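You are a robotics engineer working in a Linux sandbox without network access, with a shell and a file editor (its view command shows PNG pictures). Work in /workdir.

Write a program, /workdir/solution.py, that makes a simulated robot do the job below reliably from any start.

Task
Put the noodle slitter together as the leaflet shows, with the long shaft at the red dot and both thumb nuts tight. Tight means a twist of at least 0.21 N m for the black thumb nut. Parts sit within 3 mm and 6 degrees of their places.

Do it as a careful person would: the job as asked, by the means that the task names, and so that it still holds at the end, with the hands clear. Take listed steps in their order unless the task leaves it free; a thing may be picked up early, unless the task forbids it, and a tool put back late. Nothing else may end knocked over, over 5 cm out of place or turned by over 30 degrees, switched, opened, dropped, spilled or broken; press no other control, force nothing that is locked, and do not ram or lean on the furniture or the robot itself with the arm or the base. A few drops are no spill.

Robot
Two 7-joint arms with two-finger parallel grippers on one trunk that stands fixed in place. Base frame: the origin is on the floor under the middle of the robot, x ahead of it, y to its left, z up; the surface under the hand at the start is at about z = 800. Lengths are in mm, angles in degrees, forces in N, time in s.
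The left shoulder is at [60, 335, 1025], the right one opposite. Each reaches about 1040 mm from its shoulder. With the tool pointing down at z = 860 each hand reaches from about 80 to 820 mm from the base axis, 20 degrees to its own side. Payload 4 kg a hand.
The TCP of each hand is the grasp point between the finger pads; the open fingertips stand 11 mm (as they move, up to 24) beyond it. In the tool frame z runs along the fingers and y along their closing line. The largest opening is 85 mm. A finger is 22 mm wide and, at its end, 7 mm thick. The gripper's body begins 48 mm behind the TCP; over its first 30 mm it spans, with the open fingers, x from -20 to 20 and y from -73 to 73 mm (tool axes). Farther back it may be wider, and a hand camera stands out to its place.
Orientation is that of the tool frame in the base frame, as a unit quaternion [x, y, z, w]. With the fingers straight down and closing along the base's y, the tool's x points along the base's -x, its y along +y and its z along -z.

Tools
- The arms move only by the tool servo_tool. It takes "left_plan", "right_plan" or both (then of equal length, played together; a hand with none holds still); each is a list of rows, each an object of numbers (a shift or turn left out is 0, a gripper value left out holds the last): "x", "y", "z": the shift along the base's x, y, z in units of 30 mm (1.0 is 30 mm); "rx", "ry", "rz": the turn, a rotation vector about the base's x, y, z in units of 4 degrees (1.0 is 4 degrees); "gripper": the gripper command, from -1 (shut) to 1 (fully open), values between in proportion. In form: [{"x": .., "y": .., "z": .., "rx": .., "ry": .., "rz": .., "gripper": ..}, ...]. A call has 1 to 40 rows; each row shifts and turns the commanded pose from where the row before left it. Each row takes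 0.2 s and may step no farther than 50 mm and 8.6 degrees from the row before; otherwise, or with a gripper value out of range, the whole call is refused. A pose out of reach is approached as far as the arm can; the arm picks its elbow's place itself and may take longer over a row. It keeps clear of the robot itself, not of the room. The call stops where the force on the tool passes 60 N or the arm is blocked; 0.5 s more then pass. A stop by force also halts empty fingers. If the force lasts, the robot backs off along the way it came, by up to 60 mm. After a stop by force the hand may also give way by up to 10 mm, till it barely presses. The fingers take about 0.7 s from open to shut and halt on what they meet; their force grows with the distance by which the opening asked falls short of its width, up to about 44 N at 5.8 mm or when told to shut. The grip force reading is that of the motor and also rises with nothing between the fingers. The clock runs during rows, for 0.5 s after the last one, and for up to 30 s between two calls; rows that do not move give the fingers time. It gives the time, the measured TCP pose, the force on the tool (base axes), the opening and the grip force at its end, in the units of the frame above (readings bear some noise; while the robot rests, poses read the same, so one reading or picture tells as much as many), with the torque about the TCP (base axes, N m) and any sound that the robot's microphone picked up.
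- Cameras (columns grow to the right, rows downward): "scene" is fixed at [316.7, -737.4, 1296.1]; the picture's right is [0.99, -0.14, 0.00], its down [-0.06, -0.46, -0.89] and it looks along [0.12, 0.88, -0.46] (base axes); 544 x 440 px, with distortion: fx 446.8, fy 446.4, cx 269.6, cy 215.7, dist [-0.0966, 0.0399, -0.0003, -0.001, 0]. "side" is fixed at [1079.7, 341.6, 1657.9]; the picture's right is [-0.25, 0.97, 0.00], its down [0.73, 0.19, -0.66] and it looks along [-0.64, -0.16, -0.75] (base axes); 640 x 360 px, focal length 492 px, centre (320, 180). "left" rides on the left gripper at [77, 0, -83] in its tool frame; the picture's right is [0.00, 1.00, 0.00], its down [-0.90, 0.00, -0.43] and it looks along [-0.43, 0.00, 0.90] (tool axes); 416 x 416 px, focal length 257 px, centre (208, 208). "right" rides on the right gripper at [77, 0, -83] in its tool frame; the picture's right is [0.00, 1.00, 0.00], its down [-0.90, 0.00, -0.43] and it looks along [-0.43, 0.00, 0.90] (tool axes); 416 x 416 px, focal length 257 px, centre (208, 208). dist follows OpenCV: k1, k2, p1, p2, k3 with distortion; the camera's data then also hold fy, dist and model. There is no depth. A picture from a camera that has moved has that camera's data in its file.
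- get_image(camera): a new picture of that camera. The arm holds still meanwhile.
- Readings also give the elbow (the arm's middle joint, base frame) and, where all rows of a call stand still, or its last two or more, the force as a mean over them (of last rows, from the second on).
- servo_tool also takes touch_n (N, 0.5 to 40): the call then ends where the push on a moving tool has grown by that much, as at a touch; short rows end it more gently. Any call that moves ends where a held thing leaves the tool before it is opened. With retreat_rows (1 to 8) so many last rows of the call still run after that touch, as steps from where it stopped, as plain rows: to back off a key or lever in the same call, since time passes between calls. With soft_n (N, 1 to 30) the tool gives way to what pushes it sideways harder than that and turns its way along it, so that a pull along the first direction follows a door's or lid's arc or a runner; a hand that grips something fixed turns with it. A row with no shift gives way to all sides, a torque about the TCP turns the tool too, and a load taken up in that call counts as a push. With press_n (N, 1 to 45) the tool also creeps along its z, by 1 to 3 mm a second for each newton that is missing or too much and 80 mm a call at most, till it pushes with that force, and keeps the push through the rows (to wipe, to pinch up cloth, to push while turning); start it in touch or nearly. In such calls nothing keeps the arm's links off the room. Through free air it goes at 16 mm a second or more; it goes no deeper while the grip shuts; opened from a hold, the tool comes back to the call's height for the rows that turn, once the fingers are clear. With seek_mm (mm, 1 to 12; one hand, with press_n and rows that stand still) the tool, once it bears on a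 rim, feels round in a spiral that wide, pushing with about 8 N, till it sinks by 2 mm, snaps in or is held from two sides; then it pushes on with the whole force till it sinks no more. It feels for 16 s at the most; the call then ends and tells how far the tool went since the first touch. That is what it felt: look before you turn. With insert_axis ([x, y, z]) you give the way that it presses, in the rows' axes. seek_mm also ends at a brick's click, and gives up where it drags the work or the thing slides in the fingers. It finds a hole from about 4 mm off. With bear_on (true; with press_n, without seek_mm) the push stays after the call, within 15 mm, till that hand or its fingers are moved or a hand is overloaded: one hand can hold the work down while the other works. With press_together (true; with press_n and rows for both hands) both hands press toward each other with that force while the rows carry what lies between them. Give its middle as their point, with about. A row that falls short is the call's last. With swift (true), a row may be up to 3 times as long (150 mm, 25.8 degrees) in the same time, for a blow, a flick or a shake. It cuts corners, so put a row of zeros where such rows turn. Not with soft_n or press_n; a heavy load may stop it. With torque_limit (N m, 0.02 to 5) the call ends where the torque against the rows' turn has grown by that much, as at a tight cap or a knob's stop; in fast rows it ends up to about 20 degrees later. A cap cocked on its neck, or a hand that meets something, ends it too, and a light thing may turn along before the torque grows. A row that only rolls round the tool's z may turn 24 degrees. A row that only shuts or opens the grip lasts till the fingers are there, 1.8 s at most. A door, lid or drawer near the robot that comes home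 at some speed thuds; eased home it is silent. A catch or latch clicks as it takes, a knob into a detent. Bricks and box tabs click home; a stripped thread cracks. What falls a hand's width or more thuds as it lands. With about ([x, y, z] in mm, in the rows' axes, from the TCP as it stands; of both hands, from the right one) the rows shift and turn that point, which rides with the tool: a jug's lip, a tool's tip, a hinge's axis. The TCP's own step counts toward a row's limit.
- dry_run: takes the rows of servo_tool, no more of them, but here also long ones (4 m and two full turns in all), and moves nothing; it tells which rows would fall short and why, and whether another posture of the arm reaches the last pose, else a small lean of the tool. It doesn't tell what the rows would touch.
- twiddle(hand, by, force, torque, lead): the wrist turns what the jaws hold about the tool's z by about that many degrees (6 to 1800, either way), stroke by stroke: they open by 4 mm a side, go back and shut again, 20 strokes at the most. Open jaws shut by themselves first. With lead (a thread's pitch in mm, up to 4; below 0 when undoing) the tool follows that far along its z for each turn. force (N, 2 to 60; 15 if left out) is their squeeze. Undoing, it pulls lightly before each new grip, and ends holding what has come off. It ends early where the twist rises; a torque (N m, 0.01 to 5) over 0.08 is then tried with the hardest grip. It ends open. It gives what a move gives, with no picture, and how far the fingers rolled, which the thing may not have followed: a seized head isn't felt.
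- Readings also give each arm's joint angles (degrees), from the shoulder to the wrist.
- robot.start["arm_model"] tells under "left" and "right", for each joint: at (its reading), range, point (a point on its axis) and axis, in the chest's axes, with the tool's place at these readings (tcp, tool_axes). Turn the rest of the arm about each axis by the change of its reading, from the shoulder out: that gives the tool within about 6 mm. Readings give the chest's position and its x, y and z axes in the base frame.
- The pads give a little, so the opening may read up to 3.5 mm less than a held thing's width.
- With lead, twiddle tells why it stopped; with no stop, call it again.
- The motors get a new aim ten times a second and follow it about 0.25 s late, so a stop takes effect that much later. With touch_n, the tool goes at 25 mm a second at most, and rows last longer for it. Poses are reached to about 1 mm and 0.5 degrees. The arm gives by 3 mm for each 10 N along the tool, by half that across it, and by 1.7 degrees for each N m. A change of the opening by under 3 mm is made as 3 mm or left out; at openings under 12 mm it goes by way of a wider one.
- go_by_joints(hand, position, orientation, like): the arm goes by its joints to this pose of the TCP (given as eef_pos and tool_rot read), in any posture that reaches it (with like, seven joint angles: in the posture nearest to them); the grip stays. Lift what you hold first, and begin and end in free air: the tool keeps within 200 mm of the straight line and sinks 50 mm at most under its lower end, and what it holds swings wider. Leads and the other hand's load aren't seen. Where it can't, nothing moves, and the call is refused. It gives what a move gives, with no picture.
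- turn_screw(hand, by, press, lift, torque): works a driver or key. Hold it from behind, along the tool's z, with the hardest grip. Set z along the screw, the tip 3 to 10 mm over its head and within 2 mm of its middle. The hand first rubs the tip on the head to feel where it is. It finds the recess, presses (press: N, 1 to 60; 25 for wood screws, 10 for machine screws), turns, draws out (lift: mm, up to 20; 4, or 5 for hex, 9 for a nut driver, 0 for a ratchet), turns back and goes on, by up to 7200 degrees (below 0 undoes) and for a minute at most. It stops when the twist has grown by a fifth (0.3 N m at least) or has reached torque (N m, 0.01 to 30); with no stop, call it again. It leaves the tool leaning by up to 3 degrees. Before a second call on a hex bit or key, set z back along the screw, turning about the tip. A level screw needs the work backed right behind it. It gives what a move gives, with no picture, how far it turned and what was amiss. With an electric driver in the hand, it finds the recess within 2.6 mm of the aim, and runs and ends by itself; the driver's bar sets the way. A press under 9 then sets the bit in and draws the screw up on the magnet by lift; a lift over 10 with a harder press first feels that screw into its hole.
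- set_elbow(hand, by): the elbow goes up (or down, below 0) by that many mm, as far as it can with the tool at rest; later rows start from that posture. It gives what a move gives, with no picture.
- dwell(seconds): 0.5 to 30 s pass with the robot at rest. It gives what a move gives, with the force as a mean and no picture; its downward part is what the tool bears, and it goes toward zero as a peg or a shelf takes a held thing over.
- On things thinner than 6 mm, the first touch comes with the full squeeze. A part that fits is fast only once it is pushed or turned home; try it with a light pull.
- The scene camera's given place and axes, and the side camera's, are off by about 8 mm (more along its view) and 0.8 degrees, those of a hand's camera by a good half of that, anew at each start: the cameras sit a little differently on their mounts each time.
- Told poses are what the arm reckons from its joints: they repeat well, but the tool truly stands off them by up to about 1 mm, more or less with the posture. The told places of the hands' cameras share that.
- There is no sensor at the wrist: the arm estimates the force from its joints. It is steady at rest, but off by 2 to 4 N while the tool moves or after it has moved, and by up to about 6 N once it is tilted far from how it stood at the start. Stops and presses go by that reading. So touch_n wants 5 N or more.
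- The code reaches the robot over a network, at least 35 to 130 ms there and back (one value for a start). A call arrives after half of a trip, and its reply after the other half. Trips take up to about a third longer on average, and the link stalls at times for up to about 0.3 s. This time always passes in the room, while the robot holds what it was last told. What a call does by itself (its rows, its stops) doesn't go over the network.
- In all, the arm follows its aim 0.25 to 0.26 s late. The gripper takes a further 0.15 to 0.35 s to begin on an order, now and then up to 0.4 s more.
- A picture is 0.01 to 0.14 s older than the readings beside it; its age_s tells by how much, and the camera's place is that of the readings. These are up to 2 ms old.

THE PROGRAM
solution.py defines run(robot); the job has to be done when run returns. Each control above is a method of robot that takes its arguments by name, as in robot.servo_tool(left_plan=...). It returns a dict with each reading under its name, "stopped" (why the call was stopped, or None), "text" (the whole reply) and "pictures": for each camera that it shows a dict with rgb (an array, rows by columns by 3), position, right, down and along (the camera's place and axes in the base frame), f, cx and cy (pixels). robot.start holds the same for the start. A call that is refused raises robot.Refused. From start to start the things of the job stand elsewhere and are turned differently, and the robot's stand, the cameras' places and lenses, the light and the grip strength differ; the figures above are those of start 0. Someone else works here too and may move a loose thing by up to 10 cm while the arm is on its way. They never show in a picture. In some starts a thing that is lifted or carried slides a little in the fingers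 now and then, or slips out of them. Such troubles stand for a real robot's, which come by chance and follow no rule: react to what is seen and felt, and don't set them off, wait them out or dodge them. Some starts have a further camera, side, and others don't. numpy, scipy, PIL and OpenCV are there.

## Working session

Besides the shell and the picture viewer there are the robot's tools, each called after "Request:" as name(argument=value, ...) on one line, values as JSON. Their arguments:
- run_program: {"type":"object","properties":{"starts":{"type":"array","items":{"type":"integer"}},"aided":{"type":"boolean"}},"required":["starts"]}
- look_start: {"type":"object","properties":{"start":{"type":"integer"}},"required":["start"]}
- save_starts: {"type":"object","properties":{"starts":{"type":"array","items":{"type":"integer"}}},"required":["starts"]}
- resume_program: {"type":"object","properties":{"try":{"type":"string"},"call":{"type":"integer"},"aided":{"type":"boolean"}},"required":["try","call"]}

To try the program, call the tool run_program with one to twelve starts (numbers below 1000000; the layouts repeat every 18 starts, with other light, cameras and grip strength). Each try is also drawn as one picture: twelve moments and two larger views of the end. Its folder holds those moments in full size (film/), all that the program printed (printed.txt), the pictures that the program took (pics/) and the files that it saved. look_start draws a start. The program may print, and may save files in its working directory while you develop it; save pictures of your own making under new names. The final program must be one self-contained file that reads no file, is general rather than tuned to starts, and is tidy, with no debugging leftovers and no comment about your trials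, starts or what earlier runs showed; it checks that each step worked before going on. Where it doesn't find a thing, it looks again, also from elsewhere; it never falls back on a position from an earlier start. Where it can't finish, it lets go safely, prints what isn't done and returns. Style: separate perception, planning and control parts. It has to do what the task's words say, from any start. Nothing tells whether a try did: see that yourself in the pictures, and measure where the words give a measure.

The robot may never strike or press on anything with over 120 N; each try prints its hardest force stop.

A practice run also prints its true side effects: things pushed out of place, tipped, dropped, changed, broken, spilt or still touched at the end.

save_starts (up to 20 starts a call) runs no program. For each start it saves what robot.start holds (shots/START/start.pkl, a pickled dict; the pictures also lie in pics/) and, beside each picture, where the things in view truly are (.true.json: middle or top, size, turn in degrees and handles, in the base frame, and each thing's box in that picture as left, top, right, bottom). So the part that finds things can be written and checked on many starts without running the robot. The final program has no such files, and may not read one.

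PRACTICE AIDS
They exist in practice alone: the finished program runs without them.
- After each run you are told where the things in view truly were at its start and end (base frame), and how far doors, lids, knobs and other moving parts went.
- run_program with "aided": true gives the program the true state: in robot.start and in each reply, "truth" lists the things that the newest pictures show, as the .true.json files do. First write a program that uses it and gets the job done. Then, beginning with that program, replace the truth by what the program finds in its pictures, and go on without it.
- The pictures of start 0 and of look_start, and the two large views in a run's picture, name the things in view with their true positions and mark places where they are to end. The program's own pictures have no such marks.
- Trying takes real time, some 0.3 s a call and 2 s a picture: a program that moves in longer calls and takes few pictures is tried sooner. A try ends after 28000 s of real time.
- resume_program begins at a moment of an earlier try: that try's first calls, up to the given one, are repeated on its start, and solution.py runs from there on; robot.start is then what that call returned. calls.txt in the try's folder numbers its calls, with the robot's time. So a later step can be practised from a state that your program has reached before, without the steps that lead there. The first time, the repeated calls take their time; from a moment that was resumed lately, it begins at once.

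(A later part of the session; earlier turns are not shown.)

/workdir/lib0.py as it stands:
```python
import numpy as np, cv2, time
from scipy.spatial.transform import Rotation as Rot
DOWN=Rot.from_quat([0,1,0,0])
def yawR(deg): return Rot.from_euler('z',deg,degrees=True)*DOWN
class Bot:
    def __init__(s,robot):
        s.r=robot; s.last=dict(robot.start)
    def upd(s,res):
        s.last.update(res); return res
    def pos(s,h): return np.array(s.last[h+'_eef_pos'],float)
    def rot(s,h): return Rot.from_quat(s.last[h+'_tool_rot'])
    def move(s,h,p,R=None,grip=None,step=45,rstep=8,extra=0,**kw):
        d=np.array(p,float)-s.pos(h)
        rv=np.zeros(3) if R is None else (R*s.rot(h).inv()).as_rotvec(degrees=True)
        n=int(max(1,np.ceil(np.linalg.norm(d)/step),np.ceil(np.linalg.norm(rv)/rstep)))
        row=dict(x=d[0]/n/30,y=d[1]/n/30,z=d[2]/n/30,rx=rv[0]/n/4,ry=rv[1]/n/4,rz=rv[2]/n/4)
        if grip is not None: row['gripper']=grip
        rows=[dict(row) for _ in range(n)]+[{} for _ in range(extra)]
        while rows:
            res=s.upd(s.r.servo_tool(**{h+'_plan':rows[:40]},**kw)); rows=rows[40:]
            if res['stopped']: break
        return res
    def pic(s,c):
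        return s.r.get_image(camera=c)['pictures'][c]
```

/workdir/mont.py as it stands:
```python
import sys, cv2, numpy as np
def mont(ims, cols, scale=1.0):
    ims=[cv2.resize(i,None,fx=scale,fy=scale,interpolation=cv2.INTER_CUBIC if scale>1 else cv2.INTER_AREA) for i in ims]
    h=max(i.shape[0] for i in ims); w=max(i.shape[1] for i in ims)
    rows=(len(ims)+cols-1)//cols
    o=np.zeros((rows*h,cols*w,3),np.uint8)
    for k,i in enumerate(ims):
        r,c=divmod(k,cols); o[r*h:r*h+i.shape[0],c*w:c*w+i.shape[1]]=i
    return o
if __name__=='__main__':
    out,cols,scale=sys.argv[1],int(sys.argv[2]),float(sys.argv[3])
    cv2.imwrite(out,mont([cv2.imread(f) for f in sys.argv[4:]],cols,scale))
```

Request:
run_program(starts=[0])

```text
start 0: the program ran to its end; ended at 20 s after 21 calls; force stops 0; side effects: none; picture: runs/002_start0/film.png
truly, at the start (base frame, mm): slitter frame middle [541.0, 163.0, 865.0], turned -45.0 degrees; short shaft middle [582.0, 546.0, 861.0], turned -71.0 degrees; long shaft middle [598.0, 498.0, 871.0], turned -71.0 degrees; steel slitting ring middle [489.0, 529.0, 806.0], turned 142.0 degrees; blue spacer middle [708.0, -89.0, 806.0], turned 47.0 degrees; steel slitting ring middle [368.0, 583.0, 806.0], turned 44.0 degrees; blue spacer middle [391.0, 139.0, 806.0], turned 16.0 degrees; steel slitting ring middle [313.0, 341.0, 806.0], turned -176.0 degrees; blue spacer middle [522.0, -183.0, 806.0], turned -134.0 degrees; steel slitting ring middle [394.0, 57.0, 806.0], turned 100.0 degrees; blue spacer middle [339.0, -236.0, 806.0], turned 144.0 degrees; steel slitting ring middle [560.0, 628.0, 806.0], turned 157.0 degrees; blue spacer middle [317.0, 178.0, 806.0], turned 18.0 degrees;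 red gear middle [362.0, -84.0, 806.0], turned -10.0 degrees; red gear middle [406.0, -276.0, 806.0], turned -110.0 degrees; bearing plate middle [542.0, -47.0, 805.0], turned 92.0 degrees
truly, at the end (base frame, mm): slitter frame middle [541.0, 163.0, 865.0], turned -45.0 degrees; short shaft middle [582.0, 546.0, 861.0], turned -71.0 degrees; long shaft middle [598.0, 498.0, 871.0], turned -71.0 degrees; steel slitting ring middle [489.0, 529.0, 806.0], turned 142.0 degrees; blue spacer middle [708.0, -89.0, 806.0], turned 47.0 degrees; steel slitting ring middle [368.0, 583.0, 806.0], turned 44.0 degrees; blue spacer middle [391.0, 139.0, 806.0], turned 16.0 degrees; steel slitting ring middle [313.0, 341.0, 806.0], turned -176.0 degrees; blue spacer middle [522.0, -183.0, 806.0], turned -134.0 degrees; steel slitting ring middle [394.0, 57.0, 806.0], turned 100.0 degrees; blue spacer middle [339.0, -236.0, 806.0], turned 144.0 degrees; steel slitting ring middle [560.0, 628.0, 806.0], turned 157.0 degrees; blue spacer middle [317.0, 178.0, 806.0], turned 18.0 degrees; red gear middle [362.0, -84.0, 806.0], turned -10.0 degrees; red gear middle [406.0, -276.0, 806.0], turned -110.0 degrees; bearing plate middle [542.0, -47.0, 805.0], turned 92.0 degrees
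_joint angles: [18.9, -0.8, 4.4, 88.2, -0.1, 92.6, 165.5]
right_elbow: [56.9, -337.1, 1446.0]
right joints allow a turn about the tool's z of: [340.0, -10.0]
chest position: [0.1, -0.1, 1024.8]
chest axes: [[1.0, -0.0001, 0.0], [0.0001, 1.0, 0.0], [0.0, 0.0, 1.0]]
dict_keys(['stopped', 'text', 'clock', 'left_eef_pos', 'left_tool_rot', 'left_ft_force', 'left_wrist_torque', 'left_gripper_width', 'left_grip_force', 'left_joint angles', 'left_elbow', 'right_eef_pos', 'right_tool_rot', 'right_ft_force', 'right_wrist_torque', 'right_gripper_width', 'right_grip_force', 'right_joint angles', 'right_elbow', "right joints allow a turn about the tool's z of", 'chest position', 'chest axes', 'pictures']) dict_keys([])
clock: 3.6
left_eef_pos: [679.4, 199.8, 1038.6]
left_tool_rot: [0.0, 0.977, 0.001, 0.215]
left_ft_force: [1.7, -1.1, 0.3]
left_wrist_torque: [-0.09, 0.0, 0.09]
left_gripper_width: 85.0
left_grip_force: 0.1
left_joint angles: [6.1, 29.6, -14.8, 74.7, 18.2, 53.7, 154.6]
left_elbow: [266.1, 313.9, 1391.9]
right_eef_pos: [359.0, -250.2, 1150.1]
right_tool_rot: [-0.001, 1.0, 0.0, -0.001]
right_ft_force: [0.6, -0.1, 1.1]
right_wrist_torque: [-0.06, 0.06, 0.07]
right_gripper_width: 85.0
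right_grip_force: 0.1
right_joint angles: [19.0, -0.7, 4.3, 88.2, 0.0, 92.6, 165.3]
right_elbow: [56.9, -337.1, 1446.0]
left joints allow a turn about the tool's z of: [40.0, -360.0]
chest position: [0.2, -0.1, 1024.8]
chest axes: [[1.0, -0.0001, 0.0], [0.0001, 1.0, 0.0], [0.0, 0.0, 1.0]]
None [ 768.8  100.5 1054.9]
None [ 768.   199.5 1055. ]
None [ 769.   299.8 1055.1]
None [729.5 101.4 997.9]
None [729.3 198.7 996.4]
None [729.8 300.2 996.7]
None [696.9 101.8 947.2]
None [696.4 197.7 947.7]
None [696.4 300.3 946.9]
clock: 19.9
left_eef_pos: [696.4, 300.3, 946.9]
left_tool_rot: [0.002, 0.976, 0.0, 0.216]
left_ft_force: [2.2, 0.2, 1.2]
left_wrist_torque: [-0.22, 0.38, -0.13]
left_gripper_width: 85.0
left_grip_force: 0.0
left_joint angles: [-7.0, 34.5, -16.7, 84.8, 18.6, 38.0, 163.1]
left_elbow: [294.0, 365.0, 1372.9]
right_eef_pos: [359.1, -249.6, 1150.0]
right_tool_rot: [-0.001, 1.0, 0.0, -0.001]
right_ft_force: [0.1, 1.3, 0.8]
right_wrist_torque: [-0.18, 0.19, 0.08]
right_gripper_width: 85.0
right_grip_force: 0.0
right_joint angles: [19.0, -0.7, 4.3, 88.1, 0.0, 92.6, 165.3]
right_elbow: [56.9, -337.1, 1446.0]
left joints allow a turn about the tool's z of: [40.0, -360.0]
chest position: [0.1, 0.0, 1024.8]
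chest axes: [[1.0, 0.0001, 0.0], [-0.0001, 1.0, 0.0], [0.0, 0.0, 1.0]]
```

```bash
cd /workdir; ls runs/002_start0 runs/002_start0/pics; cat runs/002_start0/calls.txt | head; python3 - <<'E'
import cv2,glob
from mont import mont
fs=sorted(glob.glob('runs/002_start0/pics/*left.png'))
print(fs)
ims=[cv2.imread(f)[::-1,::-1] for f in fs[-10:]]
cv2.imwrite('v/a.png',mont(ims[:1],1,2.5))
cv2.imwrite('v/b.png',mont([ims[i] for i in (3,2,1,6,5,4,9,8,7)],3,1.3))
E
```

```text
runs/002_start0:
calls.txt
film
film.png
pics
printed.txt
solution.py

runs/002_start0/pics:
000_left.json
000_left.png
000_right.json
000_right.png
000_scene.json
000_scene.png
000_side.json
000_side.png
003_left.json
003_left.png
005_left.json
005_left.png
008_left.json
008_left.png
010_left.json
010_left.png
013_left.json
013_left.png
015_left.json
015_left.png
017_left.json
017_left.png
020_left.json
020_left.png
022_left.json
022_left.png
024_left.json
024_left.png
1 1.5 s servo_tool
2 3.6 s servo_tool
3 3.7 s get_image
4 5.0 s servo_tool
5 5.0 s get_image
6 6.2 s servo_tool
7 6.3 s get_image
8 8.2 s servo_tool
9 8.3 s get_image
10 10.6 s servo_tool
['runs/002_start0/pics/000_left.png', 'runs/002_start0/pics/003_left.png', 'runs/002_start0/pics/005_left.png', 'runs/002_start0/pics/008_left.png', 'runs/002_start0/pics/010_left.png', 'runs/002_start0/pics/013_left.png', 'runs/002_start0/pics/015_left.png', 'runs/002_start0/pics/017_left.png', 'runs/002_start0/pics/020_left.png', 'runs/002_start0/pics/022_left.png', 'runs/002_start0/pics/024_left.png']
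```

View /workdir/v/b.png

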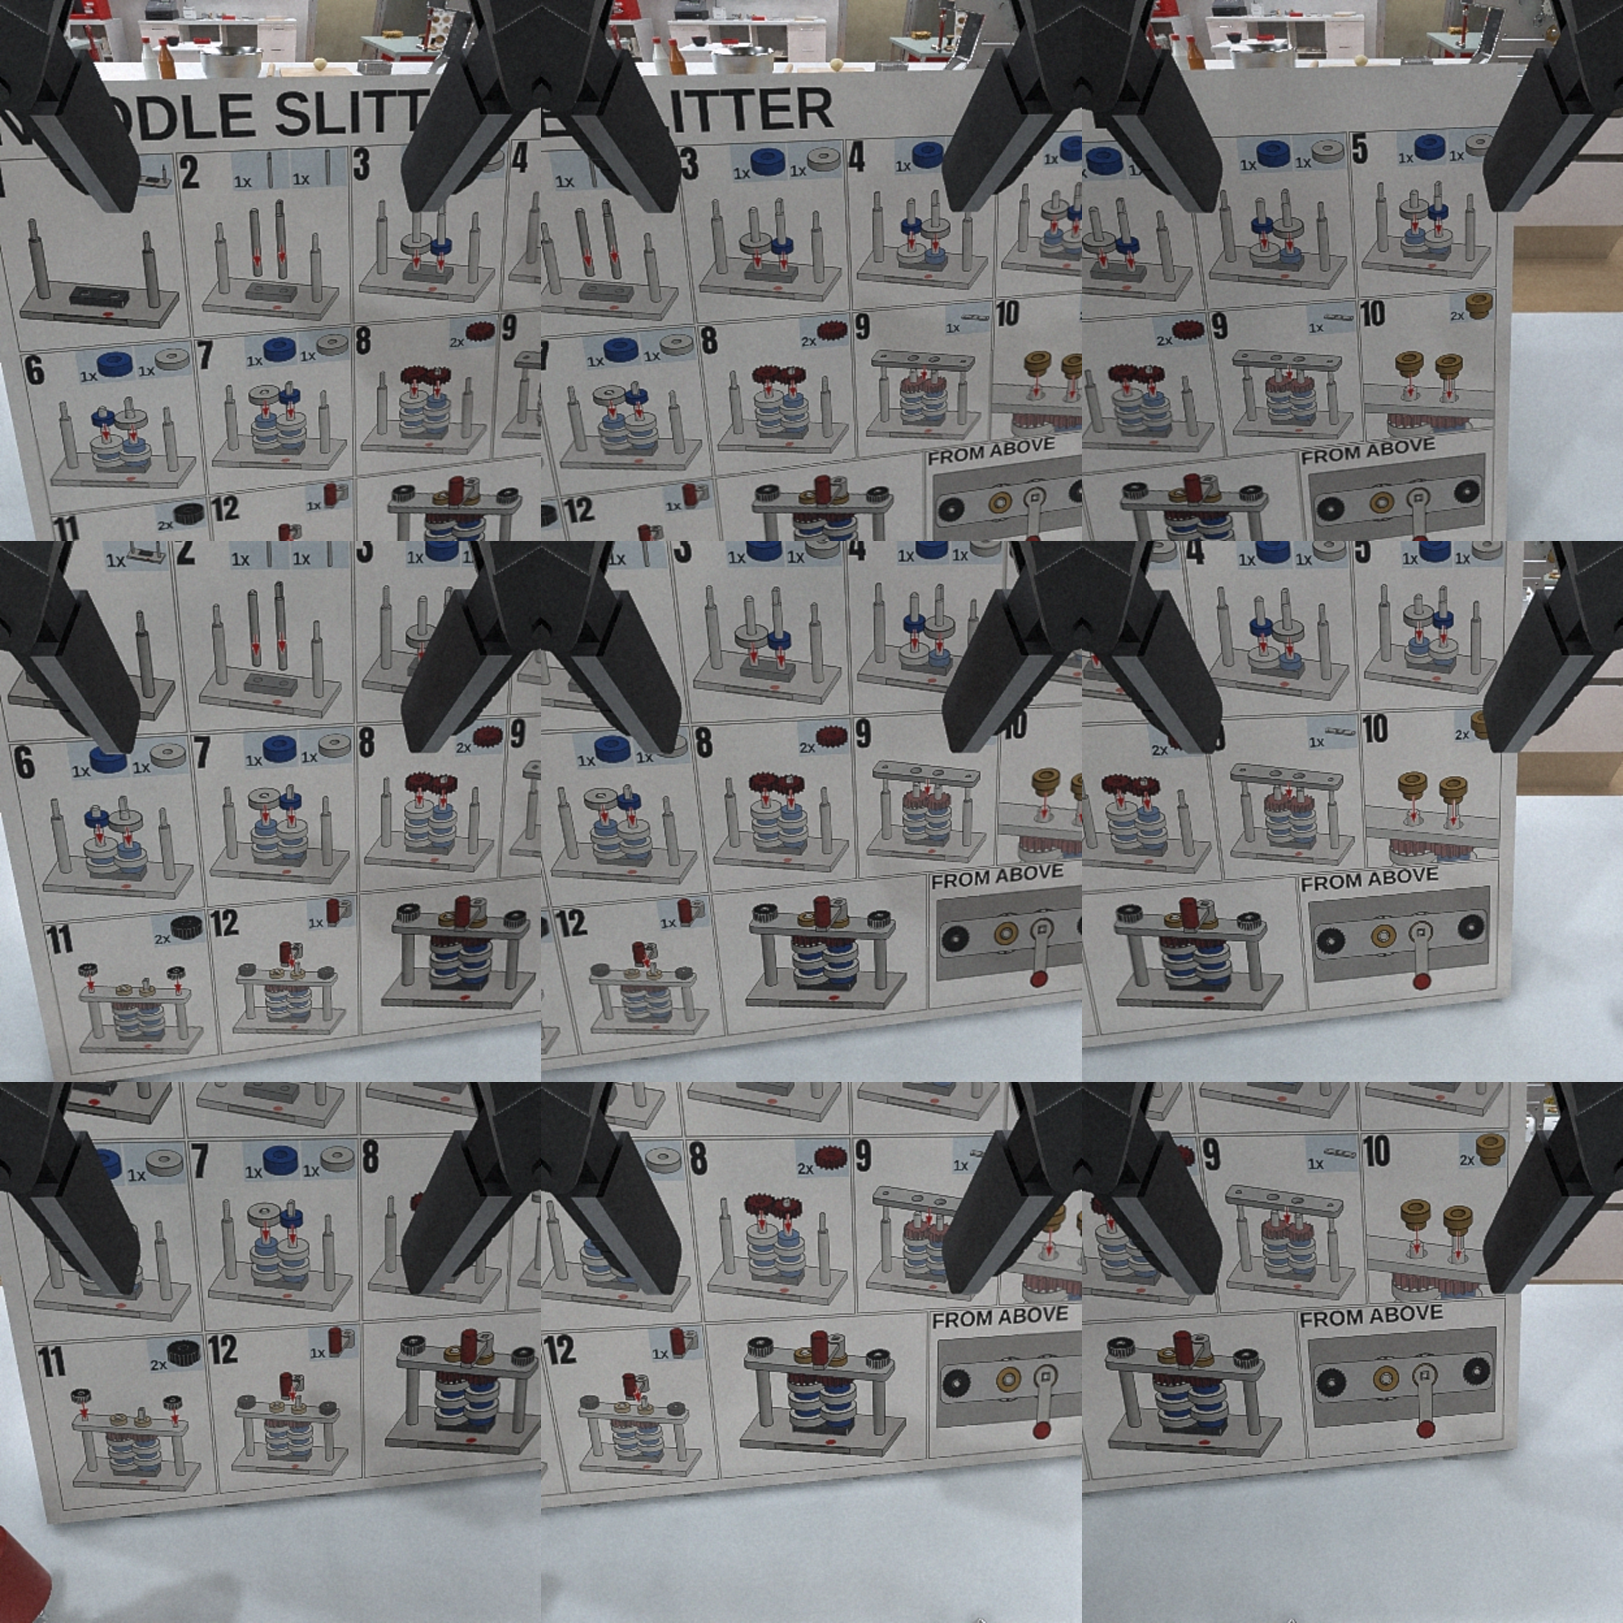

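```bash
cd /workdir; cat lib0.py > solution.py; cat >> solution.py <<'E'
def look(b,h,target,dist,yaw=0,tilt=0,name=None):
    # tilt: angle of the optical axis from straight down
    R=Rot.from_euler('z',yaw,degrees=True)*Rot.from_euler('y',25.5-tilt,degrees=True)*DOWN
    al=R.apply([-0.43,0,0.903])
    p=np.array(target)-al*dist-R.apply([77,0,-83])
    cur=b.pos(h)
    b.move(h,[cur[0],cur[1],max(cur[2],1000)])
    b.move(h,[p[0],p[1],max(p[2],1000)],R)
    res=b.move(h,p,R); print(name,res['stopped'],p.round(),b.pos(h))
    pic=b.pic(h); cv2.imwrite(name+'.png',pic['rgb'][...,::-1])
def run(robot):
    b=Bot(robot)
    b.move('right',[359,-350,1150],DOWN)
    look(b,'left',[541,163,820],190,yaw=45,tilt=25.5,name='frame1')
    look(b,'left',[541,163,820],130,yaw=45,tilt=25.5,name='frame2')
    look(b,'left',[541,163,860],220,yaw=45,tilt=50,name='frame3')
    look(b,'left',[541,163,820],260,yaw=45,tilt=0,name='frame4')
    look(b,'left',[590,520,925],130,yaw=19,tilt=25.5,name='shaft1')
    look(b,'left',[590,520,925],130,yaw=19,tilt=0,name='shaft2')
    look(b,'left',[600,480,870],220,yaw=19,tilt=55,name='rack1')
    look(b,'left',[620,430,840],160,yaw=19,tilt=25.5,name='crank1')
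    look(b,'left',[620,430,840],160,yaw=19,tilt=55,name='crank2')
    look(b,'left',[313,341,812],110,yaw=0,tilt=10,name='ring1')
    look(b,'left',[335,245,812],110,yaw=0,tilt=10,name='nut1')
    look(b,'left',[335,245,812],130,yaw=0,tilt=35,name='nut2')
    look(b,'left',[317,178,812],110,yaw=0,tilt=10,name='spacer1')
    b.move('left',[400,350,1100],DOWN)
    look(b,'right',[362,-84,812],110,yaw=0,tilt=10,name='gear1')
    look(b,'right',[455,10,812],110,yaw=0,tilt=10,name='bush1')
    look(b,'right',[455,10,812],130,yaw=0,tilt=40,name='bush2')
    look(b,'right',[542,-47,812],160,yaw=0,tilt=10,name='plate1')
E
```

```text
(no output)
```

Request:
run_program(starts=[0])

```text
start 0: the program ran to its end; ended at 82 s after 70 calls; force stops 0; side effects: none; picture: runs/003_start0/film.png
truly, at the start (base frame, mm): slitter frame middle [541.0, 163.0, 865.0], turned -45.0 degrees; short shaft middle [582.0, 546.0, 861.0], turned -71.0 degrees; long shaft middle [598.0, 498.0, 871.0], turned -71.0 degrees; steel slitting ring middle [489.0, 529.0, 806.0], turned 142.0 degrees; blue spacer middle [708.0, -89.0, 806.0], turned 47.0 degrees; steel slitting ring middle [368.0, 583.0, 806.0], turned 44.0 degrees; blue spacer middle [391.0, 139.0, 806.0], turned 16.0 degrees; steel slitting ring middle [313.0, 341.0, 806.0], turned -176.0 degrees; blue spacer middle [522.0, -183.0, 806.0], turned -134.0 degrees; steel slitting ring middle [394.0, 57.0, 806.0], turned 100.0 degrees; blue spacer middle [339.0, -236.0, 806.0], turned 144.0 degrees; steel slitting ring middle [560.0, 628.0, 806.0], turned 157.0 degrees; blue spacer middle [317.0, 178.0, 806.0], turned 18.0 degrees; red gear middle [362.0, -84.0, 806.0], turned -10.0 degrees;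 red gear middle [406.0, -276.0, 806.0], turned -110.0 degrees; bearing plate middle [542.0, -47.0, 805.0], turned 92.0 degrees
truly, at the end (base frame, mm): slitter frame middle [541.0, 163.0, 865.0], turned -45.0 degrees; short shaft middle [582.0, 546.0, 861.0], turned -71.0 degrees; long shaft middle [598.0, 498.0, 871.0], turned -71.0 degrees; steel slitting ring middle [489.0, 529.0, 806.0], turned 142.0 degrees; blue spacer middle [708.0, -89.0, 806.0], turned 47.0 degrees; steel slitting ring middle [368.0, 583.0, 806.0], turned 44.0 degrees; blue spacer middle [391.0, 139.0, 806.0], turned 16.0 degrees; steel slitting ring middle [313.0, 341.0, 806.0], turned -176.0 degrees; blue spacer middle [522.0, -183.0, 806.0], turned -134.0 degrees; steel slitting ring middle [394.0, 57.0, 806.0], turned 100.0 degrees; blue spacer middle [339.0, -236.0, 806.0], turned 144.0 degrees; steel slitting ring middle [560.0, 628.0, 806.0], turned 157.0 degrees; blue spacer middle [317.0, 178.0, 806.0], turned 18.0 degrees; red gear middle [362.0, -84.0, 806.0], turned -10.0 degrees; red gear middle [406.0, -276.0, 806.0], turned -110.0 degrees; bearing plate middle [542.0, -47.0, 805.0], turned 92.0 degrees
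frame1 None [538. 160. 909.] [537.1 160.2 908.2]
frame2 None [556. 178. 854.] [556.5 178.1 854. ]
frame3 None [496. 118. 958.] [495.2 117.4 957.6]
frame4 None [565. 187. 972.] [564.9 187.2 972.3]
shaft1 None [610. 527. 959.] [609.7 526.8 958.9]
shaft2 None [622. 531. 947.] [615.8 528.8 994.6]
rack1 None [532. 456. 962.] [532.  455.1 961.2]
crank1 None [628. 433. 901.] [628.2 432.8 901.6]
crank2 None [598. 422. 898.] [598.2 421.5 898.2]
ring1 None [346. 341. 820.] [345.3 340.9 818.5]
nut1 None [368. 245. 820.] [368.1 245.7 820.4]
nut2 None [350. 245. 849.] [349.9 244.4 849.8]
spacer1 None [350. 178. 820.] [349.3 177.9 819.5]
gear1 None [395. -84. 820.] [395.1 -84.5 820.4]
bush1 None [488.  10. 820.] [488.1  11.5 821. ]
bush2 None [467.  10. 851.] [467.3  10.3 850. ]
plate1 None [566. -47. 869.] [566.8 -47.3 868.3]
```

```bash
cd /workdir; ls runs/*/
```

```text
runs/002_start0/:
calls.txt
film
film.png
pics
printed.txt
solution.py

runs/003_start0/:
bush1.png
bush2.png
calls.txt
crank1.png
crank2.png
film
film.png
frame1.png
frame2.png
frame3.png
frame4.png
gear1.png
nut1.png
nut2.png
pics
plate1.png
printed.txt
rack1.png
ring1.png
shaft1.png
shaft2.png
solution.py
spacer1.png
```

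```bash
cd /workdir; R=runs/003_start0; python3 mont.py v/a.png 2 1.9 $R/frame{1,2,3,4}.png; python3 mont.py v/b.png 2 1.9 $R/{shaft1,rack1,crank1,crank2}.png;  python3 mont.py v/c.png 3 1.3 $R/{ring1,nut1,nut2,spacer1,gear1,bush1,bush2,plate1,shaft2}.png
```

```text
(no output)
```

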